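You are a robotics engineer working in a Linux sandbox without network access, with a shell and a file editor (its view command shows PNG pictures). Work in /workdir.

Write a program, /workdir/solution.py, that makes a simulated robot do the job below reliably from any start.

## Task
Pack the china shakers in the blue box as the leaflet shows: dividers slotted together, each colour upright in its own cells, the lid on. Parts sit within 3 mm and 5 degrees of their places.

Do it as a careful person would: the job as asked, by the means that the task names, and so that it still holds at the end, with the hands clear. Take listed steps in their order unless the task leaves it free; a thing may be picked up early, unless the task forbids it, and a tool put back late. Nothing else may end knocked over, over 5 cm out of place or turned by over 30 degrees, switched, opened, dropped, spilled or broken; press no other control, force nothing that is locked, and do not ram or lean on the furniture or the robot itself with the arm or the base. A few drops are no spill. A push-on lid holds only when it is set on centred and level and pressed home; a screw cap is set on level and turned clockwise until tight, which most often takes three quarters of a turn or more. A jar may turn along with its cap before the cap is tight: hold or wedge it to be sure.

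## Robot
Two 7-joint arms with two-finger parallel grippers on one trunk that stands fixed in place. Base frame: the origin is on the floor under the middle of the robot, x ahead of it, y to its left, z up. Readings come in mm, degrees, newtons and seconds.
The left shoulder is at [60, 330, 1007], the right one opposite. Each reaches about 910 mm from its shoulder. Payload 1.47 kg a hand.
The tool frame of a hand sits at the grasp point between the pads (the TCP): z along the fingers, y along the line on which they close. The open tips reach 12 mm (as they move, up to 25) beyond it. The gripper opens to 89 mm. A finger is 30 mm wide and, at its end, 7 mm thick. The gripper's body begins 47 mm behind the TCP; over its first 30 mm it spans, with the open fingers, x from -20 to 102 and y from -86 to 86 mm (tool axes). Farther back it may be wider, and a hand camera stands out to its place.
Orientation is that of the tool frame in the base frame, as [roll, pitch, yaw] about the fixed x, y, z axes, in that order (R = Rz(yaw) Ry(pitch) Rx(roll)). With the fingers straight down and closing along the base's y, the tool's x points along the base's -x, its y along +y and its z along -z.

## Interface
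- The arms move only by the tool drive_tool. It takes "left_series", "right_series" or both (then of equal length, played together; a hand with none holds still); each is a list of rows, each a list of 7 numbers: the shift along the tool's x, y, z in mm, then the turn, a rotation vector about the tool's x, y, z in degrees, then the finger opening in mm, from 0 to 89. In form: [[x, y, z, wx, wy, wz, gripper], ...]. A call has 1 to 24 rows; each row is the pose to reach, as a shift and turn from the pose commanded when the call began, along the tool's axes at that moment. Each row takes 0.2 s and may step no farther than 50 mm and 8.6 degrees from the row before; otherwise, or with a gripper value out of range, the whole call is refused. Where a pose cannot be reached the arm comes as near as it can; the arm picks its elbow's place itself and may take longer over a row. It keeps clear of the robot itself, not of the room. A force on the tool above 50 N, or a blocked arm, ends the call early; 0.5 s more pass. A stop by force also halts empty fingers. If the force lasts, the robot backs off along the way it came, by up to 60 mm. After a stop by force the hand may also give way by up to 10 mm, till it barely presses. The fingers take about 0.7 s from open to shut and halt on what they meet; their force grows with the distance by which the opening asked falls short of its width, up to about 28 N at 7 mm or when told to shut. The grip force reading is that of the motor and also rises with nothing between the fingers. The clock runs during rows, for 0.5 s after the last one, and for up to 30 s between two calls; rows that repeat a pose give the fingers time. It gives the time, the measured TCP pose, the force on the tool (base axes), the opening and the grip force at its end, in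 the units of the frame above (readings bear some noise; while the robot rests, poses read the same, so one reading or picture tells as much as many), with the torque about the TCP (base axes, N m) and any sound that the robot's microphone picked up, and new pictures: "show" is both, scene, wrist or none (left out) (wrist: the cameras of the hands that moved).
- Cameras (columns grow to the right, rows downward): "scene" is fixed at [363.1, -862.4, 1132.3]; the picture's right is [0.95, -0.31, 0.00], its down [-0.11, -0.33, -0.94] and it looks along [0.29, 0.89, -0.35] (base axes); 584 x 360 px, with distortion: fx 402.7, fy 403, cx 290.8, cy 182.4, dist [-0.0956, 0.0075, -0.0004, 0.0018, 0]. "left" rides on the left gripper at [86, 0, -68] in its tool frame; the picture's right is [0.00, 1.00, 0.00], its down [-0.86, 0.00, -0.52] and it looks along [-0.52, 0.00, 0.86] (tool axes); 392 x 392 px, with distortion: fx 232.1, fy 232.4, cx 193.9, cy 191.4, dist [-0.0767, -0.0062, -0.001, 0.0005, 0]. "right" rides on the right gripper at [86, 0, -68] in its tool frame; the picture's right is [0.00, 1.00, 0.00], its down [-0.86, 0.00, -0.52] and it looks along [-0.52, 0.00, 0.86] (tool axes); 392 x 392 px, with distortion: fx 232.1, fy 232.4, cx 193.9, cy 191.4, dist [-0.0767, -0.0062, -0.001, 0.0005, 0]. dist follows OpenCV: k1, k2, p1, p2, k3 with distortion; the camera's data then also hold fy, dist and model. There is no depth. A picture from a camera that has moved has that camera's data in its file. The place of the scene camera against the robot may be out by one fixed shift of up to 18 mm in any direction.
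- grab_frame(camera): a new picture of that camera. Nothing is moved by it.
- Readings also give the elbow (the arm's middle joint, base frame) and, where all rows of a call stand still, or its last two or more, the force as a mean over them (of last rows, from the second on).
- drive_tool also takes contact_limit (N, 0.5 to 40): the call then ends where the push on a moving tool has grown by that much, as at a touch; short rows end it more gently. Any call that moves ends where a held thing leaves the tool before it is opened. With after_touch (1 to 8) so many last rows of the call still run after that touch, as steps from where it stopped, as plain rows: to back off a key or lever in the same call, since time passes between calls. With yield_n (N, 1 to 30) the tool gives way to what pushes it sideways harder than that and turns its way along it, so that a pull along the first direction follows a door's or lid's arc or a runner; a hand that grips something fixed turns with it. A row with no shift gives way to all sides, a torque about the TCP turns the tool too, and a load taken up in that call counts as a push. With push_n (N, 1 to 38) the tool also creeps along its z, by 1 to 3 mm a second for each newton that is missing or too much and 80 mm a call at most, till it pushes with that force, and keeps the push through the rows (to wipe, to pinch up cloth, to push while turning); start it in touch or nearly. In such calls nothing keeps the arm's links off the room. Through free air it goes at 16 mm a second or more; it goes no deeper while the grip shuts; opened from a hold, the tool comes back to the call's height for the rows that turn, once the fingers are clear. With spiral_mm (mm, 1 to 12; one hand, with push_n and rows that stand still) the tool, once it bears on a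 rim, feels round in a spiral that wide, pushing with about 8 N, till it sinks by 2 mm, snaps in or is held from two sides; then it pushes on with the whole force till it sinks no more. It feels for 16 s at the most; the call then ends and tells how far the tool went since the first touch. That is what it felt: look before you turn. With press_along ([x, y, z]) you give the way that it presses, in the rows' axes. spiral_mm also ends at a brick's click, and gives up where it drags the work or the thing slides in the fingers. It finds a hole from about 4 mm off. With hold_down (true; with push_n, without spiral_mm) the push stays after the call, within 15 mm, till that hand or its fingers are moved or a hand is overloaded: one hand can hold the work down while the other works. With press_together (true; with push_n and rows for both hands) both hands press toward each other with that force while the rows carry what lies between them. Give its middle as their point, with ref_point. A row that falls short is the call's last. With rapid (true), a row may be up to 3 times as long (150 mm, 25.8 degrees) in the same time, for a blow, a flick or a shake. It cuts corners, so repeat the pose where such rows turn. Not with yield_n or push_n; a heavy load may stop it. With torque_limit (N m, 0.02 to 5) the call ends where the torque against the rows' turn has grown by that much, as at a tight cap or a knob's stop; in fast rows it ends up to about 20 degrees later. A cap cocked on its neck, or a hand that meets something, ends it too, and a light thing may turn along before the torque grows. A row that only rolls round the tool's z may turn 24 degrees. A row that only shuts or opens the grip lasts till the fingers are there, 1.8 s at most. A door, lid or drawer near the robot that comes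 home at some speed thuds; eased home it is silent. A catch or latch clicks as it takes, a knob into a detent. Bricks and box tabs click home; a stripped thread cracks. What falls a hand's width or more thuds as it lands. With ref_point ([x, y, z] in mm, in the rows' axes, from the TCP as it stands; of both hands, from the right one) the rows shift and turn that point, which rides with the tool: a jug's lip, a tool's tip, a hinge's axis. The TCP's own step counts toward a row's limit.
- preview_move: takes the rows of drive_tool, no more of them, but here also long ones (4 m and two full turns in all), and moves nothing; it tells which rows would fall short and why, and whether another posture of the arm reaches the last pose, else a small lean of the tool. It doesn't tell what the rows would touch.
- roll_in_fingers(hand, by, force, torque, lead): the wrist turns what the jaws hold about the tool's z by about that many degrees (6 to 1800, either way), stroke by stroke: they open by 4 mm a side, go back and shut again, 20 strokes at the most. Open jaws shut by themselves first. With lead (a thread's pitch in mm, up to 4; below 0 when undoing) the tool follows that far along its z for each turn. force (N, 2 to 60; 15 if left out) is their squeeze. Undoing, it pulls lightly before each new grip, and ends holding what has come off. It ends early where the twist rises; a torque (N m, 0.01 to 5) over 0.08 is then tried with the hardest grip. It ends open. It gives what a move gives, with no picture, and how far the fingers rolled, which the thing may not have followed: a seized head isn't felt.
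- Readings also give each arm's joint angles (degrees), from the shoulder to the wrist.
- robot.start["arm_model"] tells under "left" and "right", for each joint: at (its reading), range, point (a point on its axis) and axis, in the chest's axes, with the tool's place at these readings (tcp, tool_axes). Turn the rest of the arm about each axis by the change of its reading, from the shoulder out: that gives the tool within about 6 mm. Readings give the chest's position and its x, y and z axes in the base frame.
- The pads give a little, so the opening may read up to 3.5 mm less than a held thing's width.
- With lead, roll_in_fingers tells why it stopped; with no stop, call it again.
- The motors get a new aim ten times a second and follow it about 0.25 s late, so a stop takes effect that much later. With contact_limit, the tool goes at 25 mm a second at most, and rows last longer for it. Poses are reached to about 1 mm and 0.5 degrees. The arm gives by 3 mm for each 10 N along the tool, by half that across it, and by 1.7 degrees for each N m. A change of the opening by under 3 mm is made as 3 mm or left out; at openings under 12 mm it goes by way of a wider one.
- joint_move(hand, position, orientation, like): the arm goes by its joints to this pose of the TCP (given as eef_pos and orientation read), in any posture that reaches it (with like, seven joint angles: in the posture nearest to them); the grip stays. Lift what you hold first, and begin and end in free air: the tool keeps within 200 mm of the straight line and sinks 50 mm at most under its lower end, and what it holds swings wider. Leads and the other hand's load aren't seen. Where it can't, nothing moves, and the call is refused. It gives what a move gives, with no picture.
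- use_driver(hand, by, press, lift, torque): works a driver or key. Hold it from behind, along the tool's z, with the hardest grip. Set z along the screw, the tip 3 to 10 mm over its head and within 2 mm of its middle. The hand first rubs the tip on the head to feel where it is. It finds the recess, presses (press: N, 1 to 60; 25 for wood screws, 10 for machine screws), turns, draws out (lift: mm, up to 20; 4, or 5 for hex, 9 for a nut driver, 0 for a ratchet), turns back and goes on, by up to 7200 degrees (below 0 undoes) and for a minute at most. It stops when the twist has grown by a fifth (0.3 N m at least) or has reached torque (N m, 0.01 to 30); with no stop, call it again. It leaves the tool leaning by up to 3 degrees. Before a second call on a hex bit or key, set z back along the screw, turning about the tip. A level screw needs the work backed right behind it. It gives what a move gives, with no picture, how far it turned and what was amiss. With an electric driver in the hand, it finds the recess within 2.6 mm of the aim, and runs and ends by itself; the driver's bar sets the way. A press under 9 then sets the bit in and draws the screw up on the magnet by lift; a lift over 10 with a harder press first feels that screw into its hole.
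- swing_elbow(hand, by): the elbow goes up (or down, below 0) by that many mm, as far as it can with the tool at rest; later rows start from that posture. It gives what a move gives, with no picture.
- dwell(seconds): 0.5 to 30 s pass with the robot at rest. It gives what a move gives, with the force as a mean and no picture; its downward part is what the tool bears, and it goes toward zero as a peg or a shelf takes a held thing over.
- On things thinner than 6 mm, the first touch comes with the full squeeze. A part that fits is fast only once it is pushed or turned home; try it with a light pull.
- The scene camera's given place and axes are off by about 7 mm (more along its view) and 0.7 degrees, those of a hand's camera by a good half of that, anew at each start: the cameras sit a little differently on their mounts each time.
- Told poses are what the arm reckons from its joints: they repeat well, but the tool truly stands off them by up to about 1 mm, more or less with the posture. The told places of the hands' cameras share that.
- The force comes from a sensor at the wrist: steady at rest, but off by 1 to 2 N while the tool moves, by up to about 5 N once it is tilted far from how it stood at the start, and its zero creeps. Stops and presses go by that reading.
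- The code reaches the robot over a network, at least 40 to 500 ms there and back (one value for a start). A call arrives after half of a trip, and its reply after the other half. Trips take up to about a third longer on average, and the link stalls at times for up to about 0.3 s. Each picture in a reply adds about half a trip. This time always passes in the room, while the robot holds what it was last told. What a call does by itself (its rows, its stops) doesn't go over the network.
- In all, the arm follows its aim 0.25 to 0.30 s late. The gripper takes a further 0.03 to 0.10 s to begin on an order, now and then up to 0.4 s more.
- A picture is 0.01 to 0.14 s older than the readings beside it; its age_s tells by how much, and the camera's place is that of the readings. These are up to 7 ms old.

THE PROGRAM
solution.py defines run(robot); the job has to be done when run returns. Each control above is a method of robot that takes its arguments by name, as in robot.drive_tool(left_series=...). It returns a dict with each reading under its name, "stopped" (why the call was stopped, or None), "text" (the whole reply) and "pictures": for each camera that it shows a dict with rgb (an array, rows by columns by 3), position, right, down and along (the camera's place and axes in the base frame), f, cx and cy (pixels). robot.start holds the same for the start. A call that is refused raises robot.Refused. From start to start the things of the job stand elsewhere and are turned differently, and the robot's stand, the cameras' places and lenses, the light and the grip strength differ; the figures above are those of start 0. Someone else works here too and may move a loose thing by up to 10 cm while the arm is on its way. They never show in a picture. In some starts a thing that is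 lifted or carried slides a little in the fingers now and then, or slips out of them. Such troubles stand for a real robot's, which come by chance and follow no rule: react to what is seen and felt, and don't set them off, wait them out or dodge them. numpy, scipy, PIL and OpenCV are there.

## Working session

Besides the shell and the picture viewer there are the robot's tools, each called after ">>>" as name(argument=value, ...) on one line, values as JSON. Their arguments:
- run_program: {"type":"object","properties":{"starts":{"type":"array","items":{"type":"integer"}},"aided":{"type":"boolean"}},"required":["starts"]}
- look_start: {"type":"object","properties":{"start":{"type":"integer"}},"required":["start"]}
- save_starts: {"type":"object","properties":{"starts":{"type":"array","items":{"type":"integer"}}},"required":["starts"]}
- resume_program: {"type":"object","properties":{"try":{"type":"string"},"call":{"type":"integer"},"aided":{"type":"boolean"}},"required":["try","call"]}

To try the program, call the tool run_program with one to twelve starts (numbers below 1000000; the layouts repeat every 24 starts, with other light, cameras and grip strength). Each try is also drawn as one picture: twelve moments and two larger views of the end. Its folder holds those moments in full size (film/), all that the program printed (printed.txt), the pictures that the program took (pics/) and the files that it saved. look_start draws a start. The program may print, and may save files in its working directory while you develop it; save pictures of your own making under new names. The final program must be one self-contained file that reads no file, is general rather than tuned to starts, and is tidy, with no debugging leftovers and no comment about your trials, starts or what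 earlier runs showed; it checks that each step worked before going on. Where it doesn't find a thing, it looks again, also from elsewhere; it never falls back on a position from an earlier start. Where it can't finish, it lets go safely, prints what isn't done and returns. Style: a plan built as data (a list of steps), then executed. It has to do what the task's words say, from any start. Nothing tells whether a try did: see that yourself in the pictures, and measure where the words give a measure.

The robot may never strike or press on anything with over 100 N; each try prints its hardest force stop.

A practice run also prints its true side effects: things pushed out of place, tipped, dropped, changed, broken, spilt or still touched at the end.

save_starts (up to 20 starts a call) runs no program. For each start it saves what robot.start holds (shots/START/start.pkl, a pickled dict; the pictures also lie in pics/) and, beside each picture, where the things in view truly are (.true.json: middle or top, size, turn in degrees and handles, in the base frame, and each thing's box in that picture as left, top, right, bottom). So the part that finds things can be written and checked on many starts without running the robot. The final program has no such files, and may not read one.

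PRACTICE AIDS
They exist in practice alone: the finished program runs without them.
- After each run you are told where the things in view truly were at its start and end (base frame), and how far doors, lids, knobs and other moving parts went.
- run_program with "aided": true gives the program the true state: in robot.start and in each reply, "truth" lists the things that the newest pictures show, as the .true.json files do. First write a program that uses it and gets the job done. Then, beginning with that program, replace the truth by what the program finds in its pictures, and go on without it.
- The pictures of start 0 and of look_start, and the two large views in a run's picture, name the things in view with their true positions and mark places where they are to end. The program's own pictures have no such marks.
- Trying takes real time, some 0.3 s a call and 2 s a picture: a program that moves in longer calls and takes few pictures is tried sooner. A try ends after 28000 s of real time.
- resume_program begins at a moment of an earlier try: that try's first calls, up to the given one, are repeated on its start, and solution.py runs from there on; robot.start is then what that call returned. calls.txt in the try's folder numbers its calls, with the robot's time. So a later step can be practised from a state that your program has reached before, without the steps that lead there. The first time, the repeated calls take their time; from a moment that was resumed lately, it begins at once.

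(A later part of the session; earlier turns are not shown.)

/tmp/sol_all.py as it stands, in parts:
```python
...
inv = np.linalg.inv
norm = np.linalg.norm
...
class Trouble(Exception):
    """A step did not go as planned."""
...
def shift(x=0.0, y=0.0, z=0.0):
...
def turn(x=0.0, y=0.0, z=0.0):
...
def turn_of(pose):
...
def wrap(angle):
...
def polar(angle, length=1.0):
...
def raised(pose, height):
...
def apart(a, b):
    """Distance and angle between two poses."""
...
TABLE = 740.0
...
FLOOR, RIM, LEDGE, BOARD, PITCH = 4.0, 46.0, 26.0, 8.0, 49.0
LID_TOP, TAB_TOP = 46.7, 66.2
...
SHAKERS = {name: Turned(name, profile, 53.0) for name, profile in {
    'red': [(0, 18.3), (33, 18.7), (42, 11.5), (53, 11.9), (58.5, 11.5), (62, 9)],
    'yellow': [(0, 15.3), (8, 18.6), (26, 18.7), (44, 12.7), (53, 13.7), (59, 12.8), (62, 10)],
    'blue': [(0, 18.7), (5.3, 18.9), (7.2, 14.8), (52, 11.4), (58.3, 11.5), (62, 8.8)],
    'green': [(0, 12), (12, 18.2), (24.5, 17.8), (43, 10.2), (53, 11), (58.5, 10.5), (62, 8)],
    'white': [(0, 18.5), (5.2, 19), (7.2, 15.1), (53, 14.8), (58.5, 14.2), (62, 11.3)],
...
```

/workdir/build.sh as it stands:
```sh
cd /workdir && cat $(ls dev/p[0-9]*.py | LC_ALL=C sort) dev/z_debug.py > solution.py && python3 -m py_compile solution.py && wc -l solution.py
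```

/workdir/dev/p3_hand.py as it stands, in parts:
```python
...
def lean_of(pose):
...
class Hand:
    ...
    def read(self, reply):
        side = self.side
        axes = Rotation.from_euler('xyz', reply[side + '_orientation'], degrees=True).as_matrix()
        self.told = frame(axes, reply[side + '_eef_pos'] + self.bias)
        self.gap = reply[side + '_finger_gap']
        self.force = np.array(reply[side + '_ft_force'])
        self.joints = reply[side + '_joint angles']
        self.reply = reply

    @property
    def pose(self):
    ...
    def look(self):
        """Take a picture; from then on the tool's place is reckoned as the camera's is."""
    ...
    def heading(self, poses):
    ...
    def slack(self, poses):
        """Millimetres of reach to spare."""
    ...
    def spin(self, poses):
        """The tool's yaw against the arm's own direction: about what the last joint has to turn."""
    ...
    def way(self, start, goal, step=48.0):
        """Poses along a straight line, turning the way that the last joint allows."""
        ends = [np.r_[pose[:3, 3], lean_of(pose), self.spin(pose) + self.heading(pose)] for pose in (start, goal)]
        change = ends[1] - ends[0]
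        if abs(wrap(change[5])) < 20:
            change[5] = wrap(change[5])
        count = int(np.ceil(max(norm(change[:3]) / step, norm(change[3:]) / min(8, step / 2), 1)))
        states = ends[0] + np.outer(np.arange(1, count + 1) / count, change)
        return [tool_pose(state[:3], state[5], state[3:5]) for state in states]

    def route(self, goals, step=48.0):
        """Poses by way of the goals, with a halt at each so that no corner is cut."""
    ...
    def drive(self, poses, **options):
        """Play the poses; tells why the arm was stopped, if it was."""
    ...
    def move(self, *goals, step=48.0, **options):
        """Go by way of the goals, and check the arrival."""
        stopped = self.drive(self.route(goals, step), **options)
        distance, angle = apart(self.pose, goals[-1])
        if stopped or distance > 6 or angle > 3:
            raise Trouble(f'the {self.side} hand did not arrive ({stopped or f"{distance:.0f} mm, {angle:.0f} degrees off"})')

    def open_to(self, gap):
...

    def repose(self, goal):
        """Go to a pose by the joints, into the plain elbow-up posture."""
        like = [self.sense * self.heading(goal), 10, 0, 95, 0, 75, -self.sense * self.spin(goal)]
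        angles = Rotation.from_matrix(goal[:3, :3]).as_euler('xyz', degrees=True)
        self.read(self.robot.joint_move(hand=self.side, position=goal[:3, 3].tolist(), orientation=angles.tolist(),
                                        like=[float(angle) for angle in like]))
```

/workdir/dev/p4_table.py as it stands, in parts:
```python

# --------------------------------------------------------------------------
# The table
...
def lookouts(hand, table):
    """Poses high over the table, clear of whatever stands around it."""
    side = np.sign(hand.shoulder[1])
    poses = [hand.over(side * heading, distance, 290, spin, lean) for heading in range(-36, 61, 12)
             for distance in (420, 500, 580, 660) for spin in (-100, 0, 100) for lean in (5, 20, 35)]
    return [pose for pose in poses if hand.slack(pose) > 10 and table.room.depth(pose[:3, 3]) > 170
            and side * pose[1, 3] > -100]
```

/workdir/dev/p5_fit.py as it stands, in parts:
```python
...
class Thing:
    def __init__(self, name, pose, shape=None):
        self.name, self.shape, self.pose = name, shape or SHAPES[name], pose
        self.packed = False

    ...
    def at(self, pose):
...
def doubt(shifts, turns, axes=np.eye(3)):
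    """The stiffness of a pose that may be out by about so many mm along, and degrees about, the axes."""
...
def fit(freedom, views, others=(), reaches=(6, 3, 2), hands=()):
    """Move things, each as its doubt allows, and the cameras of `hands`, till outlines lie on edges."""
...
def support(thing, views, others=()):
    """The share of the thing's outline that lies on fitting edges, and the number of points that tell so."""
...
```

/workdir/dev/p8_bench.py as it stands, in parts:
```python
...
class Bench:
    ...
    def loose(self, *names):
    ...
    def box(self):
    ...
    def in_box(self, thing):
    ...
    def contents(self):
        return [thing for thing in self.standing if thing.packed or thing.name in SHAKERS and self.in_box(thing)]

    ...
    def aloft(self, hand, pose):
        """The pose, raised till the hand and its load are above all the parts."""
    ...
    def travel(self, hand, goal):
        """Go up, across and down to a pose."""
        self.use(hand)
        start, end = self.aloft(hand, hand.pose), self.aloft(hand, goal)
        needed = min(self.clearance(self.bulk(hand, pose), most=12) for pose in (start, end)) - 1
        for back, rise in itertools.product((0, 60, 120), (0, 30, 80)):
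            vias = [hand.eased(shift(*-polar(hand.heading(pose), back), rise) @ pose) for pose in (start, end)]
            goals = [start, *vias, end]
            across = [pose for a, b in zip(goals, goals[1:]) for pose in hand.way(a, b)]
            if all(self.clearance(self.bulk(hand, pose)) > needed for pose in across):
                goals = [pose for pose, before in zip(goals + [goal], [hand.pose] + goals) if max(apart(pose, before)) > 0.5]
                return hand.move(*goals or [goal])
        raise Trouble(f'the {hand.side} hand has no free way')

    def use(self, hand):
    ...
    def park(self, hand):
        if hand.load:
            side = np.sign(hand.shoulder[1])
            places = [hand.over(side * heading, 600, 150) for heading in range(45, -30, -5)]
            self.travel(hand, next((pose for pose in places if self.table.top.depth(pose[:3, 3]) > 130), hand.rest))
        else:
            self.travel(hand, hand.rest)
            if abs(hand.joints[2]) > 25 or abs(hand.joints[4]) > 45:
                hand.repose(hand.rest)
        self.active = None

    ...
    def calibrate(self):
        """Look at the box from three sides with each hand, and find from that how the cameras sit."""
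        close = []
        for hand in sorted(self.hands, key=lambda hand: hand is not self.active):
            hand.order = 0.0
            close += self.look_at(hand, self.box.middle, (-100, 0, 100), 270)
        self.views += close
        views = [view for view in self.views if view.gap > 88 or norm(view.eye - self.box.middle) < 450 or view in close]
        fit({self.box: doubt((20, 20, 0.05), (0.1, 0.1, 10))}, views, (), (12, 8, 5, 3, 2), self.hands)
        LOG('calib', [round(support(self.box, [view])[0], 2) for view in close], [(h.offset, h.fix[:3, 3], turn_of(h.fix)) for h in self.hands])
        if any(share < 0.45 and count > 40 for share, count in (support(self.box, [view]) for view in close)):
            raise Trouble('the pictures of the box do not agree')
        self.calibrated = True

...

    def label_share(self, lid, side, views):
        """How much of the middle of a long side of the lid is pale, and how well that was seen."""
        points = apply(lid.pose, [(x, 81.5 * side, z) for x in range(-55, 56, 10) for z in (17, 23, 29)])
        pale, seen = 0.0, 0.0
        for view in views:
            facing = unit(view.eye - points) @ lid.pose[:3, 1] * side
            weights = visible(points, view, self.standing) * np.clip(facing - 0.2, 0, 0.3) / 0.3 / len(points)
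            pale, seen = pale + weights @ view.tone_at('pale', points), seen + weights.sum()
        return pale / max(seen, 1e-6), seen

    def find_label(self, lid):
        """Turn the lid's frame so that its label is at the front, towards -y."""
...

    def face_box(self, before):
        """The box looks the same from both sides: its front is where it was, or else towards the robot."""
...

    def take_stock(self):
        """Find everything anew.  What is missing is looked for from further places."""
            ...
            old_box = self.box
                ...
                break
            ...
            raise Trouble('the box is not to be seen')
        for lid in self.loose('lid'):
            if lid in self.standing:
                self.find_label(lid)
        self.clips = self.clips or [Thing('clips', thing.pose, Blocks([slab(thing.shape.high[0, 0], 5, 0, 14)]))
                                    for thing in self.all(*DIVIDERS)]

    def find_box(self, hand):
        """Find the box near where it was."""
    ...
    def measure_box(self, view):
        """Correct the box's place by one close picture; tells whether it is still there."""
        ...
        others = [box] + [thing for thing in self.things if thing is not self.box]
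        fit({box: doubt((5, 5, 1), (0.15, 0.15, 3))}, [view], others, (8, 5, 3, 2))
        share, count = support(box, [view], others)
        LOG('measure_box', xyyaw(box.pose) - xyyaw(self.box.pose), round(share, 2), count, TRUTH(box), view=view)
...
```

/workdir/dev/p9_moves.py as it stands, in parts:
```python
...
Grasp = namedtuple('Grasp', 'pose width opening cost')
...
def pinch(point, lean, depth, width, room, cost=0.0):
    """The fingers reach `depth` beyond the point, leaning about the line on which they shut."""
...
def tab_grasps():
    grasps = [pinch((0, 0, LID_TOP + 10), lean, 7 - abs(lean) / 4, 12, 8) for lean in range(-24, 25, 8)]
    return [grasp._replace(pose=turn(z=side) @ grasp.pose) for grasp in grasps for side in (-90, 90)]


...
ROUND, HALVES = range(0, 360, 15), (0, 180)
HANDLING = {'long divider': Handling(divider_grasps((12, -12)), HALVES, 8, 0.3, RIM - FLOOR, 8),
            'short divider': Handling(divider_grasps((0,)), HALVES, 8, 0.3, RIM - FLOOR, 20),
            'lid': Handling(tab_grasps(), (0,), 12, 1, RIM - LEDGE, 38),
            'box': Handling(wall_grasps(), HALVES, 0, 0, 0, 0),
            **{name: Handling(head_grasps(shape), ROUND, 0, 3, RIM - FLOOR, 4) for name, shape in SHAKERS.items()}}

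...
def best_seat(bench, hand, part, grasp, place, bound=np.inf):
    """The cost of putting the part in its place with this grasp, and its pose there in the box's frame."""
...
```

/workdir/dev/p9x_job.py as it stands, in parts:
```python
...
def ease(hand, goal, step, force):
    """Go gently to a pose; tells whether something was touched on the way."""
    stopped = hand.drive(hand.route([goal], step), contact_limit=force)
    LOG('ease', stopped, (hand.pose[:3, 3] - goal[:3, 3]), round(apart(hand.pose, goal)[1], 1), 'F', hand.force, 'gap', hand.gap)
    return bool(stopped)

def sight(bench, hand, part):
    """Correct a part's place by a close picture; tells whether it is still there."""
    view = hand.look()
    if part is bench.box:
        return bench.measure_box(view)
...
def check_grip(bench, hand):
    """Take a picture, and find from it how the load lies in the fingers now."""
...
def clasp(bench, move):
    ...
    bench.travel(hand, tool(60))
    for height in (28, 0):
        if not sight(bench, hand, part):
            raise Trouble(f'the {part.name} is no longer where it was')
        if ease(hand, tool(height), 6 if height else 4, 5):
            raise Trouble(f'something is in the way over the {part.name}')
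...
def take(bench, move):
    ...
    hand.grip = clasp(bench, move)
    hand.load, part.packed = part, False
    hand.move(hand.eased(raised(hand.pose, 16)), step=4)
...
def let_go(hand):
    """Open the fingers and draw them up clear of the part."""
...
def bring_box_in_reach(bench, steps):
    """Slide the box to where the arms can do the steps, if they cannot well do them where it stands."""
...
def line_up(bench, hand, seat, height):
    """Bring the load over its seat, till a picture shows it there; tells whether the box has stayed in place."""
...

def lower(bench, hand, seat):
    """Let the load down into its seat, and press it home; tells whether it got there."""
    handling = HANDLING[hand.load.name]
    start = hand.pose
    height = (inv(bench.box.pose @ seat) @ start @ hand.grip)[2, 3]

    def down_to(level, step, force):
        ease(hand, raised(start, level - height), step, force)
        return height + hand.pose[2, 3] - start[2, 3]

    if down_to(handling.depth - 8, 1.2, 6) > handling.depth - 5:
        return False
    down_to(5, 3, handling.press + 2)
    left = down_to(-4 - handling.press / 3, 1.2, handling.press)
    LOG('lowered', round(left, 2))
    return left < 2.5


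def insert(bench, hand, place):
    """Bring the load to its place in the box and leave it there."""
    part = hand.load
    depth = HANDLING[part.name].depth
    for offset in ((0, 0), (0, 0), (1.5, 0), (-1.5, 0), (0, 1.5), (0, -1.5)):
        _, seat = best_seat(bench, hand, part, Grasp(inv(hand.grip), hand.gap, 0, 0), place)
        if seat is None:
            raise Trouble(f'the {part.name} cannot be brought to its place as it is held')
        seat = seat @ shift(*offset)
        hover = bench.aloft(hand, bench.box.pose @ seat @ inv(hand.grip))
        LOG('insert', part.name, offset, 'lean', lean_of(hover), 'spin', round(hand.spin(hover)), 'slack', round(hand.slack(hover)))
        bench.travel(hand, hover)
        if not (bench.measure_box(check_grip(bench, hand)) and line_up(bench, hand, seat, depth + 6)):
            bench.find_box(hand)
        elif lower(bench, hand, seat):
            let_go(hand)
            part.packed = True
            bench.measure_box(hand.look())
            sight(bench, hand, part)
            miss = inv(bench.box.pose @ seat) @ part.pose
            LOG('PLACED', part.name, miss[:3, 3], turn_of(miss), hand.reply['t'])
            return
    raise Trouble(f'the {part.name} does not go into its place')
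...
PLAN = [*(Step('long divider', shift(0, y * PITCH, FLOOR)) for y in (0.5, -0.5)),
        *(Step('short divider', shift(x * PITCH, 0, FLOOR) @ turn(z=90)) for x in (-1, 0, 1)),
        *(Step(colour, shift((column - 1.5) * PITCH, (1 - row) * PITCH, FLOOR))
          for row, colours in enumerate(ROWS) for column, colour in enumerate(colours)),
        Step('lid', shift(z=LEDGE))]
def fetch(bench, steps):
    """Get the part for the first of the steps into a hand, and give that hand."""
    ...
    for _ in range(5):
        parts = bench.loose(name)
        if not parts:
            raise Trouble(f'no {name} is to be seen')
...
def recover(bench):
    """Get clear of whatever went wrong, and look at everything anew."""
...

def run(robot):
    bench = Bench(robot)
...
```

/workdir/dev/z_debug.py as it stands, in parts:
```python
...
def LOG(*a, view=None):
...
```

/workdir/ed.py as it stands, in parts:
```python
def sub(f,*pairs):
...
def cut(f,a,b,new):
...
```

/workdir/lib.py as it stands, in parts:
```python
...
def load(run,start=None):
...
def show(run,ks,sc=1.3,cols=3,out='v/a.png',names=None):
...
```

View /workdir/v/a.png

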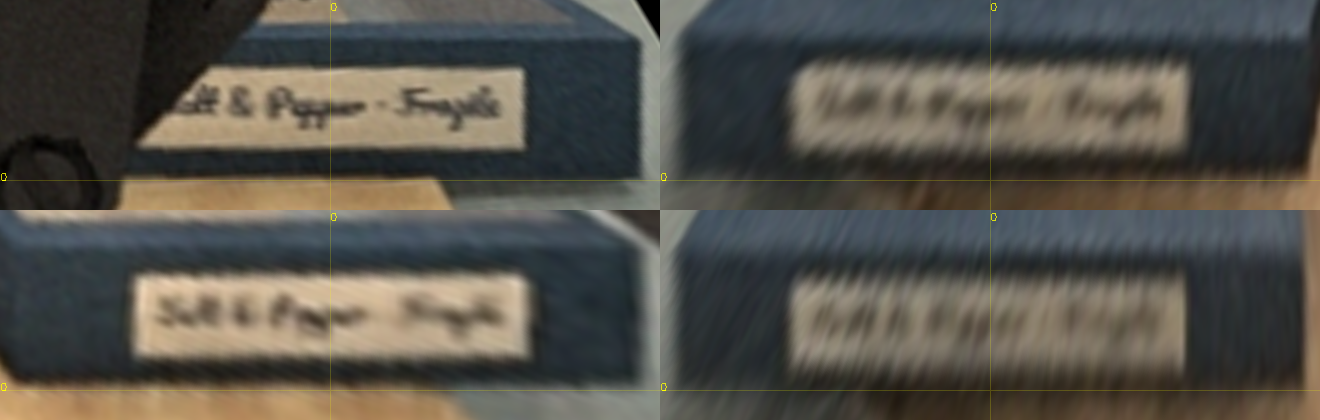

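```bash
cd /workdir && export OMP_NUM_THREADS=1 OPENBLAS_NUM_THREADS=1 && python3 - <<'E'
from ed import *
cut('p8_bench.py','    def label_share','    def face_box','')
sub('p8_bench.py',('''        for lid in self.loose('lid'):
            if lid in self.standing:
                self.find_label(lid)
''',''),
('''        fit({self.box: doubt((20, 20, 0.05)''','''        self.box.pose = raised(self.box.pose, TABLE - self.box.pose[2, 3])
        fit({self.box: doubt((20, 20, 0.01)'''),
("[round(support(self.box, [view])[0], 2) for view in close], [(h.offset, h.fix[:3, 3], turn_of(h.fix)) for h in self.hands])","np.array([10 * support(self.box, [view])[0] for view in close]), *[np.r_[h.offset, h.fix[:3, 3], turn_of(h.fix)] for h in self.hands])"),
("                return hand.move(*goals or [goal])\n","                hand.move(*goals or [goal])\n                return hand.raise_elbow()\n"),
('''            if abs(hand.joints[2]) > 25 or abs(hand.joints[4]) > 45:
                hand.repose(hand.rest)
''',''))
sub('p4_table.py',("table.room.depth(pose[:3, 3]) > 170","table.room.depth(pose[:3, 3]) > 220"))
sub('p5_fit.py',("self.packed = False","self.packed = None"))
sub('p3_hand.py',('''        self.joints = reply[side + '_joint angles']
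''','''        self.joints = reply[side + '_joint angles']
        self.elbow = np.array(reply[side + '_elbow'])
'''),
('''        stopped = self.drive(self.route(goals, step), **options)
''','''        stopped = self.drive(self.route(goals, step), **options)
        if not stopped and apart(self.pose, goals[-1])[0] > 3:
            stopped = self.drive(self.route(goals[-1:], step), **options)
'''),
('''    def repose(self, goal):''','''    def raise_elbow(self):
        """Swing the elbow back up if it has wandered to the side."""
        aside = (self.elbow - self.shoulder)[:2] @ polar(self.heading(self.pose) + 90)
        if abs(aside) > 70:
            before = self.pose, np.round(self.joints), self.elbow
            self.read(self.robot.swing_elbow(hand=self.side, by=100))
            LOG('elbow', round(aside), round((self.elbow - self.shoulder)[:2] @ polar(self.heading(self.pose) + 90)), before[1], np.round(self.joints), self.elbow - before[2], np.array(apart(before[0], self.pose)))

    def repose(self, goal):'''),
('''        self.read(self.robot.joint_move(hand=self.side, position=goal[:3, 3].tolist(), orientation=angles.tolist(),
                                        like=[float(angle) for angle in like]))
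''','''        try:
            self.read(self.robot.joint_move(hand=self.side, position=goal[:3, 3].tolist(), orientation=angles.tolist(),
                                            like=[float(angle) for angle in like]))
        except self.robot.Refused:
            LOG('repose refused')
            self.move(goal)
'''),
('''        change = ends[1] - ends[0]
        if abs(wrap(change[5])) < 20:''','''        change = ends[1] - ends[0]
        if abs(wrap(change[5])) < 20:'''))
sub('p9_moves.py',('''    grasps = [pinch((0, 0, LID_TOP + 10), lean, 7 - abs(lean) / 4, 12, 8) for lean in range(-24, 25, 8)]
    return [grasp._replace(pose=turn(z=side) @ grasp.pose) for grasp in grasps for side in (-90, 90)]''',
'''    grasps = [pinch((0, 0, LID_TOP + 10), lean, 7 - abs(lean) / 4, 12, 8) for lean in range(-24, 25, 8)]
    return [grasp._replace(pose=turn(z=90) @ grasp.pose) for grasp in grasps]'''),
("tab_grasps(), (0,), 12","tab_grasps(), HALVES, 12"),
("0.3, RIM - FLOOR, 8)","0.3, RIM - FLOOR, 0)"),("0.3, RIM - FLOOR, 20)","0.3, RIM - FLOOR, 15)"),("3, RIM - FLOOR, 4)","3, RIM - FLOOR, 0)"))
sub('p9x_job.py',("(8, 5, 3, 2))\n    share, count = support(part, [view], bench.standing)","(14, 8, 4, 2))\n    share, count = support(part, [view], bench.standing)"),
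("hand.load, part.packed = part, False","hand.load, part.packed = part, None"),
("    LOG('ease', stopped, (hand.pose[:3, 3] - goal[:3, 3]), round(apart(hand.pose, goal)[1], 1), 'F', hand.force, 'gap', hand.gap)",
 "    if stopped or apart(hand.pose, goal)[0] > 1.3: LOG('ease', stopped and stopped[:80].replace('the force on the tool changed by as much as was asked', 'touch')[11:45], (hand.pose[:3, 3] - goal[:3, 3]), round(apart(hand.pose, goal)[1], 1), 'F', hand.force, 'gap', hand.gap)"))
cut('p9x_job.py','def lower','# ------','''def lower(bench, hand, seat):
    """Let the load down into its seat, and press it home; tells whether it got there."""
    handling = HANDLING[hand.load.name]
    start = hand.pose
    height = (inv(bench.box.pose @ seat) @ start @ hand.grip)[2, 3]

    def down_to(level, step, force):
        ease(hand, raised(start, level - height), step, force)
        return height + hand.pose[2, 3] - start[2, 3]

    if down_to(handling.depth - 8, 1.2, 6) > handling.depth - 5:
        return False
    left = down_to(5, 3, 6)
    if left < 6.5:
        left = down_to(-9, 1.2, 3)
    if handling.press and (left > 1 or hand.load.name == 'lid'):
        left = down_to(-4 - handling.press, 1.5, handling.press)
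    LOG('lowered', round(left, 2))
    return left < 3


def misfit(bench, part, place):
    """How far a part is from a place in the box: 1 is as far as it may be."""
    seat = part.at(bench.box.pose @ place)
    turned = min(apart(seat.pose @ turn(z=angle), part.pose)[1] for angle in HALVES)
    return max(norm(part.middle - seat.middle) / 2.3, (part.tilt if part.name in SHAKERS else turned) / 3)


def insert(bench, hand, place):
    """Bring the load to its place in the box and leave it there."""
    part = hand.load
    depth = HANDLING[part.name].depth
    for offset in ((0, 0), (0, 0), (1.5, 0), (-1.5, 0), (0, 1.5), (0, -1.5)):
        _, seat = best_seat(bench, hand, part, Grasp(inv(hand.grip), hand.gap, 0, 0), place)
        if seat is None:
            raise Trouble(f'the {part.name} cannot be brought to its place as it is held')
        seat = seat @ shift(*offset)
        hover = bench.aloft(hand, bench.box.pose @ seat @ inv(hand.grip))
        LOG('insert', part.name, offset, 'lean', lean_of(hover), 'spin', round(hand.spin(hover)), 'slack', round(hand.slack(hover)))
        bench.travel(hand, hover)
        if not (bench.measure_box(check_grip(bench, hand)) and line_up(bench, hand, seat, depth + 6)):
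            bench.find_box(hand)
        elif lower(bench, hand, seat):
            hand.grip = inv(hand.pose) @ raised(hand.pose @ hand.grip, (bench.box.pose @ seat - hand.pose @ hand.grip)[2, 3])
            let_go(hand)
            view = hand.look()
            if part.name != 'lid':
                bench.measure_box(view)
            if not sight(bench, view, part):
                raise Trouble(f'the {part.name} is not to be seen in its place')
            miss = inv(bench.box.pose @ seat) @ part.pose
            LOG('PLACED', part.name, miss[:3, 3], turn_of(miss), round(misfit(bench, part, place), 1), hand.reply['t'])
            return
    raise Trouble(f'the {part.name} does not go into its place')


''')
sub('p9x_job.py',('''def sight(bench, hand, part):
    """Correct a part's place by a close picture; tells whether it is still there."""
    view = hand.look()
''','''def sight(bench, view, part):
    """Correct a part's place by a close picture; tells whether it is still there."""
'''),
('''    for height in (28, 0):
        if not sight(bench, hand, part):''','''    for height in (28, 0):
        if not sight(bench, hand.look(), part):'''),
('''    if not sight(bench, hand, part):
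        raise Trouble(f'the {part.name} is no longer where it was')
    if apart''','''    if not sight(bench, hand.look(), part):
        raise Trouble(f'the {part.name} is no longer where it was')
    if apart'''))
cut('p9x_job.py','def run(robot)',None,'''def steps_left(bench):
    """Tick off the steps whose part is in its place, and give the others."""
    for step in PLAN:
        if not any(thing.packed is step for thing in bench.things):
            for part in bench.loose(step.part):
                if part in bench.standing and misfit(bench, part, step.place) < 1:
                    part.packed = step
    return [step for step in PLAN if not any(thing.packed is step for thing in bench.things)]


def run(robot):
    bench = Bench(robot)
    for hand in sorted(bench.hands, key=lambda hand: abs(hand.pose[1, 3])):
        hand.order = 0.0
        hand.repose(hand.rest)
        hand.open_to(0)
    bench.take_stock()
    troubles = 0
    for _ in range(26):
        steps = steps_left(bench)
        if not steps or troubles > 2:
            break
        try:
            holder = next((hand for hand in bench.hands if hand.load), None)
            if len(steps) == len(PLAN):
                bring_box_in_reach(bench, steps)
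            insert(bench, holder or fetch(bench, steps), steps[0].place)
        except Trouble as trouble:
            LOG('TROUBLE', trouble)
            print(trouble)
            troubles += 1
            recover(bench)
    print('left', len(steps))
    bench.park(bench.active)
''')
sub('p9x_job.py',('''        parts = bench.loose(name)
        if not parts:''','''        parts = [part for part in bench.loose(name) if bench.in_box(part)] or bench.loose(name)
        if not parts:'''))
sub('p8_bench.py',("thing.packed or thing.name in SHAKERS and self.in_box(thing)]","thing.name in HANDLING and thing is not self.box and self.in_box(thing)]"))
E
sh build.sh
```

```text
1956 solution.py
```

>>> run_program(starts=[49,52,53,55,50,69], aided=true)

```text
start 49: the program crashed; ended at 672 s after 353 calls; force stops 0; side effects: none; picture: runs/013_start49/film.png
truly, at the start (base frame, mm): blue shaker box middle [639.0, 73.0, 763.0], turned 15.0 degrees; long divider middle [765.0, -220.0, 768.0], turned -90.0 degrees; long divider middle [798.0, -220.0, 768.0], turned -90.0 degrees; short divider middle [559.0, 349.0, 768.0], turned -80.0 degrees; short divider middle [589.0, 354.0, 768.0], turned -80.0 degrees; short divider middle [618.0, 359.0, 768.0], turned -80.0 degrees; red china shaker middle [653.0, -302.0, 779.0], turned 174.0 degrees; red china shaker middle [562.0, -94.0, 779.0], turned -54.0 degrees; yellow china shaker middle [721.0, -278.0, 779.0], turned -175.0 degrees; yellow china shaker middle [858.0, -177.0, 771.0], turned -68.0 degrees; blue china shaker middle [554.0, -259.0, 779.0], turned 119.0 degrees; blue china shaker middle [776.0, -33.0, 755.0], turned 179.0 degrees; green china shaker middle [644.0, -98.0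, 779.0], turned 159.0 degrees; green china shaker middle [870.0, -256.0, 771.0], turned -169.0 degrees; white china shaker middle [580.0, -187.0, 779.0], turned -90.0 degrees; white china shaker middle [721.0, -340.0, 779.0], turned 58.0 degrees
truly, at the end (base frame, mm): blue shaker box middle [639.0, 74.0, 763.0], turned 15.0 degrees; long divider middle [645.0, 50.0, 764.0], turned -165.0 degrees; long divider middle [632.0, 98.0, 764.0], turned -165.0 degrees; short divider middle [686.0, 87.0, 764.0], turned -75.0 degrees; short divider middle [639.0, 74.0, 764.0], turned -75.0 degrees; short divider middle [591.0, 60.0, 764.0], turned -75.0 degrees; red china shaker middle [675.0, 33.0, 775.0], turned 174.0 degrees; red china shaker middle [724.0, 45.0, 775.0], turned -37.0 degrees; yellow china shaker middle [625.0, 21.0, 775.0], turned 171.0 degrees; yellow china shaker middle [858.0, -177.0, 771.0], turned -68.0 degrees; blue china shaker middle [559.0, -261.0, 779.0], turned 120.0 degrees; blue china shaker middle [776.0, -33.0, 755.0], turned 179.0 degrees; green china shaker middle [647.0, -99.0, 779.0], turned 159.0 degrees; green china shaker middle [870.0, -256.0, 771.0], turned -169.0 degrees; white china shaker middle [584.0, -189.0, 779.0], turned -89.0 degrees; white china shaker middle [727.0, -340.0, 779.0], turned 58.0 degrees
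the red is not to be seen in its place
the yellow is no longer where it was
the yellow is no longer where it was
left 11
Traceback (most recent call last):
  File "solution.py", line 1956, in run
    pickle.dump(DBG['snaps'], open('snaps.pkl', 'wb'))
    ~~~~~~~~~~~^^^^^^^^^^^^^^^^^^^^^^^^^^^^^^^^^^^^^^^
_pickle.PicklingError: Can't pickle <class '<run_path>.Step'>: import of module '<run_path>' failed

start 52: the program crashed; ended at 535 s after 263 calls; force stops 0; side effects: sh short2 is still touched; picture: runs/013_start52/film.png
truly, at the start (base frame, mm): blue shaker box middle [637.0, 84.0, 763.0], turned -165.0 degrees; long divider middle [747.0, -195.0, 768.0], turned -84.0 degrees; long divider middle [780.0, -192.0, 768.0], turned -84.0 degrees; short divider middle [567.0, 389.0, 768.0], turned -91.0 degrees; short divider middle [597.0, 389.0, 768.0], turned -91.0 degrees; short divider middle [627.0, 388.0, 768.0], turned -91.0 degrees; red china shaker middle [846.0, -308.0, 771.0], turned -109.0 degrees; red china shaker middle [553.0, -114.0, 779.0], turned -84.0 degrees; yellow china shaker middle [694.0, -233.0, 779.0], turned -84.0 degrees; yellow china shaker middle [861.0, -231.0, 771.0], turned 39.0 degrees; blue china shaker middle [566.0, -246.0, 779.0], turned -84.0 degrees; blue china shaker middle [689.0, -70.0, 779.0], turned -110.0 degrees; green china shaker middle [617.0, -108.0, 779.0], turned -84.0 degrees; green china shaker middle [700.0, -299.0, 779.0], turned -84.0 degrees; white china shaker middle [560.0, -180.0, 779.0], turned -84.0 degrees; white china shaker middle [630.0, -240.0, 779.0], turned -84.0 degrees
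truly, at the end (base frame, mm): blue shaker box middle [638.0, 91.0, 763.0], turned -168.0 degrees; long divider middle [643.0, 67.0, 764.0], turned -168.0 degrees; long divider middle [632.0, 116.0, 764.0], turned -168.0 degrees; short divider middle [686.0, 102.0, 764.0], turned 102.0 degrees; short divider middle [637.0, 91.0, 764.0], turned 102.0 degrees; short divider middle [619.0, 534.0, 856.0], turned -160.0 degrees; red china shaker middle [846.0, -308.0, 771.0], turned -109.0 degrees; red china shaker middle [554.0, -114.0, 779.0], turned -84.0 degrees; yellow china shaker middle [694.0, -233.0, 779.0], turned -84.0 degrees; yellow china shaker middle [861.0, -231.0, 771.0], turned 39.0 degrees; blue china shaker middle [567.0, -246.0, 779.0], turned -84.0 degrees; blue china shaker middle [689.0, -70.0, 779.0], turned -110.0 degrees; green china shaker middle [618.0, -108.0, 779.0], turned -84.0 degrees; green china shaker middle [701.0, -299.0, 779.0], turned -84.0 degrees; white china shaker middle [561.0, -180.0, 779.0], turned -84.0 degrees; white china shaker middle [631.0, -239.0, 779.0], turned -84.0 degrees
the short divider does not go into its place
the short divider has met something over the box
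the short divider has met something over the box
left 14
Traceback (most recent call last):
  File "solution.py", line 1956, in run
    pickle.dump(DBG['snaps'], open('snaps.pkl', 'wb'))
    ~~~~~~~~~~~^^^^^^^^^^^^^^^^^^^^^^^^^^^^^^^^^^^^^^^
_pickle.PicklingError: Can't pickle <class '<run_path>.Step'>: import of module '<run_path>' failed

start 53: the program crashed; ended at 599 s after 298 calls; force stops 0; side effects: sh short0 is still touched; picture: runs/013_start53/film.png
truly, at the start (base frame, mm): blue shaker box middle [656.0, 80.0, 763.0], turned -30.0 degrees; long divider middle [757.0, -227.0, 768.0], turned -91.0 degrees; long divider middle [790.0, -228.0, 768.0], turned -91.0 degrees; short divider middle [560.0, 376.0, 768.0], turned -88.0 degrees; short divider middle [590.0, 376.0, 768.0], turned -88.0 degrees; short divider middle [620.0, 377.0, 768.0], turned -88.0 degrees; red china shaker middle [634.0, -323.0, 779.0], turned -91.0 degrees; red china shaker middle [575.0, -123.0, 779.0], turned -91.0 degrees; yellow china shaker middle [840.0, -272.0, 771.0], turned 83.0 degrees; yellow china shaker middle [637.0, -191.0, 779.0], turned -91.0 degrees; blue china shaker middle [571.0, -255.0, 779.0], turned -91.0 degrees; blue china shaker middle [703.0, -127.0, 779.0], turned -91.0 degrees; green china shaker middle [639.0, -125.0, 779.0], turned -91.0 degrees; green china shaker middle [716.0, -250.0, 779.0], turned 69.0 degrees; white china shaker middle [573.0, -189.0, 779.0], turned -91.0 degrees; white china shaker middle [718.0, -183.0, 779.0], turned -4.0 degrees
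truly, at the end (base frame, mm): blue shaker box middle [622.0, 48.0, 763.0], turned -30.0 degrees; long divider middle [634.0, 70.0, 764.0], turned 150.0 degrees; long divider middle [608.0, 27.0, 764.0], turned -30.0 degrees; short divider middle [656.0, 328.0, 862.0], turned 180.0 degrees; short divider middle [590.0, 376.0, 768.0], turned -88.0 degrees; short divider middle [620.0, 377.0, 768.0], turned -88.0 degrees; red china shaker middle [634.0, -323.0, 779.0], turned -92.0 degrees; red china shaker middle [575.0, -123.0, 779.0], turned -92.0 degrees; yellow china shaker middle [840.0, -272.0, 771.0], turned 83.0 degrees; yellow china shaker middle [637.0, -191.0, 779.0], turned -92.0 degrees; blue china shaker middle [572.0, -255.0, 779.0], turned -92.0 degrees; blue china shaker middle [703.0, -127.0, 779.0], turned -92.0 degrees; green china shaker middle [639.0, -125.0, 779.0], turned -92.0 degrees; green china shaker middle [717.0, -250.0, 779.0], turned 69.0 degrees; white china shaker middle [573.0, -189.0, 779.0], turned -92.0 degrees; white china shaker middle [718.0, -183.0, 779.0], turned -4.0 degrees
the short divider does not go into its place
the short divider does not go into its place
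the short divider does not go into its place
left 16
Traceback (most recent call last):
  File "solution.py", line 1956, in run
    pickle.dump(DBG['snaps'], open('snaps.pkl', 'wb'))
    ~~~~~~~~~~~^^^^^^^^^^^^^^^^^^^^^^^^^^^^^^^^^^^^^^^
_pickle.PicklingError: Can't pickle <class '<run_path>.Step'>: import of module '<run_path>' failed

start 55: the program crashed; ended at 1182 s after 485 calls; force stops 1, the hardest at 75 N; side effects: sh black1 broken; sh short0 is still touched; picture: runs/013_start55/film.png
truly, at the start (base frame, mm): blue shaker box middle [658.0, 72.0, 763.0], turned -41.0 degrees; long divider middle [765.0, -220.0, 768.0], turned -90.0 degrees; long divider middle [798.0, -220.0, 768.0], turned -90.0 degrees; short divider middle [542.0, 360.0, 768.0], turned -87.0 degrees; short divider middle [572.0, 361.0, 768.0], turned -87.0 degrees; short divider middle [602.0, 363.0, 768.0], turned -87.0 degrees; red china shaker middle [641.0, -280.0, 779.0], turned -61.0 degrees; red china shaker middle [641.0, -353.0, 779.0], turned 146.0 degrees; yellow china shaker middle [723.0, -283.0, 779.0], turned 71.0 degrees; yellow china shaker middle [644.0, -187.0, 779.0], turned -90.0 degrees; blue china shaker middle [580.0, -253.0, 779.0], turned -90.0 degrees; blue china shaker middle [708.0, -121.0, 779.0], turned -90.0 degrees; green china shaker middle [650.0, -130.0, 779.0], turned 154.0 degrees; green china shaker middle [874.0, -161.0, 771.0], turned 65.0 degrees; white china shaker middle [580.0, -187.0, 779.0], turned -90.0 degrees; white china shaker middle [873.0, -260.0, 771.0], turned 132.0 degrees
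truly, at the end (base frame, mm): blue shaker box middle [625.0, 55.0, 763.0], turned -40.0 degrees; long divider middle [640.0, 74.0, 764.0], turned 140.0 degrees; long divider middle [608.0, 36.0, 764.0], turned -40.0 degrees; short divider middle [600.0, 582.0, 856.0], turned 25.0 degrees; short divider middle [572.0, 361.0, 768.0], turned -87.0 degrees; short divider middle [602.0, 363.0, 768.0], turned -87.0 degrees; red china shaker middle [644.0, -280.0, 779.0], turned -61.0 degrees; red china shaker middle [644.0, -353.0, 779.0], turned 146.0 degrees; yellow china shaker middle [726.0, -283.0, 779.0], turned 71.0 degrees; yellow china shaker middle [647.0, -187.0, 779.0], turned -90.0 degrees; blue china shaker middle [583.0, -253.0, 779.0], turned -90.0 degrees; blue china shaker middle [711.0, -121.0, 779.0], turned -90.0 degrees; green china shaker middle [653.0, -130.0, 779.0], turned 154.0 degrees; green china shaker middle [874.0, -161.0, 771.0], turned 65.0 degrees; white china shaker middle [583.0, -187.0, 779.0], turned -90.0 degrees; white china shaker middle [873.0, -260.0, 771.0], turned 132.0 degrees
the long divider is not to be seen in its place
no long divider is to be seen
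the short divider does not go into its place
~~~~~~~~^^^^^^^^^^^^^^^^^^
  File "solution.py", line 557, in move
    raise Trouble(f'the {self.side} hand did not arrive ({stopped or f"{distance:.0f} mm, {angle:.0f} degrees off"})')
<run_path>.Trouble: the right hand did not arrive (stopped in row 13 (right hand): the force on the tool passed its limit at 75 N (the readings are from after the stop); the commanded pose is now the measured one)

Traceback (most recent call last):
  File "solution.py", line 1956, in run
    pickle.dump(DBG['snaps'], open('snaps.pkl', 'wb'))
    ~~~~~~~~~~~^^^^^^^^^^^^^^^^^^^^^^^^^^^^^^^^^^^^^^^
_pickle.PicklingError: Can't pickle <class '<run_path>.Step'>: import of module '<run_path>' failed

start 50: the program ran to its end; ended at 97 s after 49 calls; force stops 1, the hardest at 59 N; side effects: none; picture: runs/013_start50/film.png
truly, at the start (base frame, mm): blue shaker box middle [465.0, 467.0, 763.0], turned 159.0 degrees; long divider middle [752.0, 307.0, 768.0], turned -44.0 degrees; long divider middle [775.0, 330.0, 768.0], turned -44.0 degrees; short divider middle [181.0, 605.0, 768.0], turned -48.0 degrees; short divider middle [204.0, 625.0, 768.0], turned -48.0 degrees; short divider middle [226.0, 645.0, 768.0], turned -48.0 degrees; red china shaker middle [739.0, 151.0, 779.0], turned -44.0 degrees; red china shaker middle [512.0, 251.0, 779.0], turned -51.0 degrees; yellow china shaker middle [748.0, 261.0, 779.0], turned -131.0 degrees; yellow china shaker middle [825.0, 399.0, 771.0], turned -33.0 degrees; blue china shaker middle [647.0, 151.0, 779.0], turned -44.0 degrees; blue china shaker middle [596.0, 365.0, 775.0], turned 51.0 degrees; green china shaker middle [597.0, 289.0, 779.0], turned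 -44.0 degrees; green china shaker middle [801.0, 181.0, 779.0], turned 48.0 degrees; white china shaker middle [599.0, 197.0, 779.0], turned -44.0 degrees; white china shaker middle [691.0, 197.0, 779.0], turned -44.0 degrees
truly, at the end (base frame, mm): blue shaker box middle [465.0, 467.0, 763.0], turned 159.0 degrees; long divider middle [752.0, 307.0, 768.0], turned -44.0 degrees; long divider middle [775.0, 330.0, 768.0], turned -44.0 degrees; short divider middle [181.0, 605.0, 768.0], turned -48.0 degrees; short divider middle [204.0, 625.0, 768.0], turned -48.0 degrees; short divider middle [226.0, 645.0, 768.0], turned -48.0 degrees; red china shaker middle [739.0, 151.0, 779.0], turned -44.0 degrees; red china shaker middle [512.0, 251.0, 779.0], turned -51.0 degrees; yellow china shaker middle [748.0, 261.0, 779.0], turned -131.0 degrees; yellow china shaker middle [825.0, 399.0, 771.0], turned -33.0 degrees; blue china shaker middle [647.0, 151.0, 779.0], turned -44.0 degrees; blue china shaker middle [596.0, 365.0, 775.0], turned 51.0 degrees; green china shaker middle [597.0, 289.0, 779.0], turned -44.0 degrees; green china shaker middle [801.0, 181.0, 779.0], turned 48.0 degrees; white china shaker middle [599.0, 197.0, 779.0], turned -44.0 degrees; white china shaker middle [691.0, 197.0, 779.0], turned -44.0 degrees
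^^^
  File "solution.py", line 557, in move
    raise Trouble(f'the {self.side} hand did not arrive ({stopped or f"{distance:.0f} mm, {angle:.0f} degrees off"})')
<run_path>.Trouble: the right hand did not arrive (stopped in row 9 (right hand): the force on the tool passed its limit at 59 N (the readings are from after the stop) (hand on the other arm); the commanded pose is now the measured one)

start 69: the program ran to its end; ended at 11 s after 4 calls; force stops 0; side effects: none; picture: runs/013_start69/film.png
truly, at the start (base frame, mm): blue shaker box middle [671.0, 68.0, 763.0], turned -143.0 degrees; long divider middle [765.0, -220.0, 768.0], turned -90.0 degrees; long divider middle [798.0, -220.0, 768.0], turned -90.0 degrees; short divider middle [560.0, 390.0, 768.0], turned -90.0 degrees; short divider middle [590.0, 390.0, 768.0], turned -90.0 degrees; short divider middle [620.0, 390.0, 768.0], turned -90.0 degrees; red china shaker middle [644.0, -319.0, 779.0], turned -90.0 degrees; red china shaker middle [580.0, -121.0, 779.0], turned -90.0 degrees; yellow china shaker middle [862.0, -166.0, 771.0], turned 109.0 degrees; yellow china shaker middle [706.0, -182.0, 779.0], turned -42.0 degrees; blue china shaker middle [580.0, -253.0, 779.0], turned -90.0 degrees; blue china shaker middle [708.0, -121.0, 779.0], turned -90.0 degrees; green china shaker middle [644.0, -121.0, 779.0], turned -90.0 degrees; green china shaker middle [708.0, -319.0, 779.0], turned -90.0 degrees; white china shaker middle [554.0, -176.0, 779.0], turned 167.0 degrees; white china shaker middle [644.0, -253.0, 779.0], turned -90.0 degrees
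truly, at the end (base frame, mm): blue shaker box middle [671.0, 68.0, 763.0], turned -143.0 degrees; long divider middle [765.0, -220.0, 768.0], turned -90.0 degrees; long divider middle [798.0, -220.0, 768.0], turned -90.0 degrees; short divider middle [560.0, 390.0, 768.0], turned -90.0 degrees; short divider middle [590.0, 390.0, 768.0], turned -90.0 degrees; short divider middle [620.0, 390.0, 768.0], turned -90.0 degrees; red china shaker middle [644.0, -319.0, 779.0], turned -90.0 degrees; red china shaker middle [580.0, -121.0, 779.0], turned -90.0 degrees; yellow china shaker middle [862.0, -166.0, 771.0], turned 109.0 degrees; yellow china shaker middle [706.0, -182.0, 779.0], turned -42.0 degrees; blue china shaker middle [580.0, -253.0, 779.0], turned -90.0 degrees; blue china shaker middle [708.0, -121.0, 779.0], turned -90.0 degrees; green china shaker middle [644.0, -121.0, 779.0], turned -90.0 degrees; green china shaker middle [708.0, -319.0, 779.0], turned -90.0 degrees; white china shaker middle [554.0, -176.0, 779.0], turned 167.0 degrees; white china shaker middle [644.0, -253.0, 779.0], turned -90.0 degrees
File "solution.py", line 1278, in take_stock
    self.survey(least_gain)
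    ~~~~~~~~~~~^^^^^^^^^^^^
  File "solution.py", line 1169, in survey
    wanted, options = self.table.wanted(), []
                      ~~~~~~~~~~~~~~~~~^^
  File "solution.py", line 636, in wanted
    inside = self.top.depth(self.grid)
             ^^^^^^^^^^^^^^
AttributeError: 'NoneType' object has no attribute 'depth'
```

```bash
cd /workdir
f() { cut -c1-${2:-150} runs/013_start$1/dbg.txt; }; f 53 | grep -n -E "^(calib|elbow|stock|box_way|slid|TROUBLE|PLACED|lowered)" | head -30; echo; f 53 | awk '/clasp left short/{p=1} p' | head -32
```

```text
1:calib [9.5 8.8 9.4 9. 9.8 8.2] [0.2 0.2 1.4 0.6 1.8 1.1 0.2 0. 0.1] [-0.2 -0.2 2.8 -3.5 -0.6 4. -0.4 0.3 -0.2]
2:stock 22 18 {} 87.4
3:box_way [656.6 81.1 739.8 -30.4] [624.6 49.1 739.8 -30.4] []
9:slid None [0.9 1. 1.9] [656.6 81.1 739.8 -30.4] [624.6 49.1 739.8 -30.4]
25:lowered -1.62
28:PLACED long divider [0.9 0.3 0.1] [-0.2 -0. -0.1] 0.4 167.8
43:lowered -2.38
46:PLACED long divider [0.7 0.2 -0.1] [0.6 -0.1 -0.] 0.3 198.4
48:elbow -130 -20 [41. -35. -40. 127. -22. 83. 22.] [-2. -25. -8. 128. -4. 78. 4.] [3. 111.9 25.] [0.7 0.1]
67:lowered 25.8
76:lowered 25.58
85:lowered 24.55
94:lowered 24.63
103:lowered 23.42
111:TROUBLE the short divider does not go into its place
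112:stock 22 9 {} 290.4
121:lowered 22.0
130:lowered 21.62
139:lowered 21.13
148:lowered 21.69
157:lowered 21.22
165:TROUBLE the short divider does not go into its place
166:stock 22 9 {} 414.4
175:lowered 23.73
187:lowered 22.71
196:lowered 22.22
205:lowered 22.58
214:lowered 22.0
225:TROUBLE the short divider does not go into its place
226:stock 22 9 {} 543.9

clasp left short divider [561.1 377. 766.] 0 lean [0. -0.] spin 87 cost 13.1
elbow -130 -20 [41. -35. -40. 127. -22. 83. 22.] [-2. -25. -8. 128. -4. 78. 4.] [3. 111.9 25.] [0.7 0.1]
#23 sight short divider [-0.8 2.1 0.] 0.9 0.66 94 true[-0.3 -3.2 2.] t0 y0.5
#24 sight short divider [-0.1 1.1 0.] 0.1 0.65 94 true[-0.2 -4.2 2.] t0 y0.4
#25 sight short divider [-0. 1.2 0.] 0.0 0.59 104 true[-0.2 -5.5 2.] t0 y0.4
shut 2.9 3 [-0.2 0.2 0.1] [0. 0.1 0.1] F [-0.1 0.1 0.1] J [5. 22. -11. 121. 7. 38. 81.]
lifted 2.9 [-0.3 0.2 -0.1]
#26 grip short divider [0.3 -0. -0.] [0. -0. -0.] 0.46 50 true[0.4 -6.6 1.6] t0 y-0.2
insert short divider (0, 0) lean [-0.2 0.1] spin 86 slack 121
#27 grip short divider [0. 0.1 -0.5] [0.1 0. -0.] 0.49 50 true[-2.4 -5.5 1.2] t0 y-0.6
#28 measure_box [0.9 0.5 0.1 0.1] 0.97 217 true[-0.6 -1.8 -0.2] t0 y0.4
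#29 grip short divider [0. 0. -0.3] [0. 0. -0.] 0.51 50 true[-3. -5.9 1.4] t0 y0.4
#30 measure_box [0.1 -0.2 0.2 -0.] 0.95 179 true[-0.7 -1.7 -0.4] t0 y0.4
miss [0.7 -0.3 0.1] [0.2 -0.2 0.]
#31 grip short divider [0. 0. -0.3] [0. 0. -0.] 0.51 50 true[-3.3 -5.9 1.] t1 y0.3
#32 measure_box [-0.2 -0.2 0.1 0.] 0.93 182 true[-0.5 -1.5 -0.5] t0 y0.4
miss [-0.4 -0.3 0.4] [-0.3 0.3 0.]
ease row 13 (left hand): the force on t [0.7 0.8 2.9] 0.8 F [0.4 0.1 1.] gap 2.9
ease row 3 (left hand): the force on th [0.8 0.5 30.5] 0.7 F [-0.8 0.2 2.] gap 2.9
ease row 14 (left hand): the force on t [0.9 1. 44.8] 0.5 F [-0.4 0.6 2.1] gap 2.9
lowered 25.8
insert short divider (0, 0) lean [-0.1 -0.1] spin 86 slack 122
#33 grip short divider [-0.9 0.1 0.2] [0.1 0. 0.] 0.49 48 true[-2.1 -5.2 -0.] t11 y0.3
#34 measure_box [-0.7 -0.7 -0.1 0.2] 1.0 213 true[-0.8 -1.8 -0.3] t0 y0.2
#35 grip short divider [-0.1 -0. 0.5] [-0. -0. 0.] 0.51 48 true[-2. -5.7 1.3] t12 y0.3
#36 measure_box [0.1 0.4 -0.2 0.1] 0.95 177 true[-0.8 -2.2 -0.2] t0 y0.1
miss [-0.3 0.5 -0.5] [0.2 -0. -0.2]
ease row 6 (left hand): the force on th [0.8 0.2 20.7] 0.4 F [-0.1 0.1 0.7] gap 2.9
ease row 8 (left hand): the force on th [1.3 0.3 44.6] 0.3 F [0. 0.1 0.8] gap 2.9
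lowered 25.58
insert short divider (1.5, 0) lean [-0. -0.2] spin 86 slack 122
#37 grip short divider [0.1 0. 0.4] [0. -0. 0.] 0.48 48 true[-2.6 -5. 1.7] t13 y0.4
```

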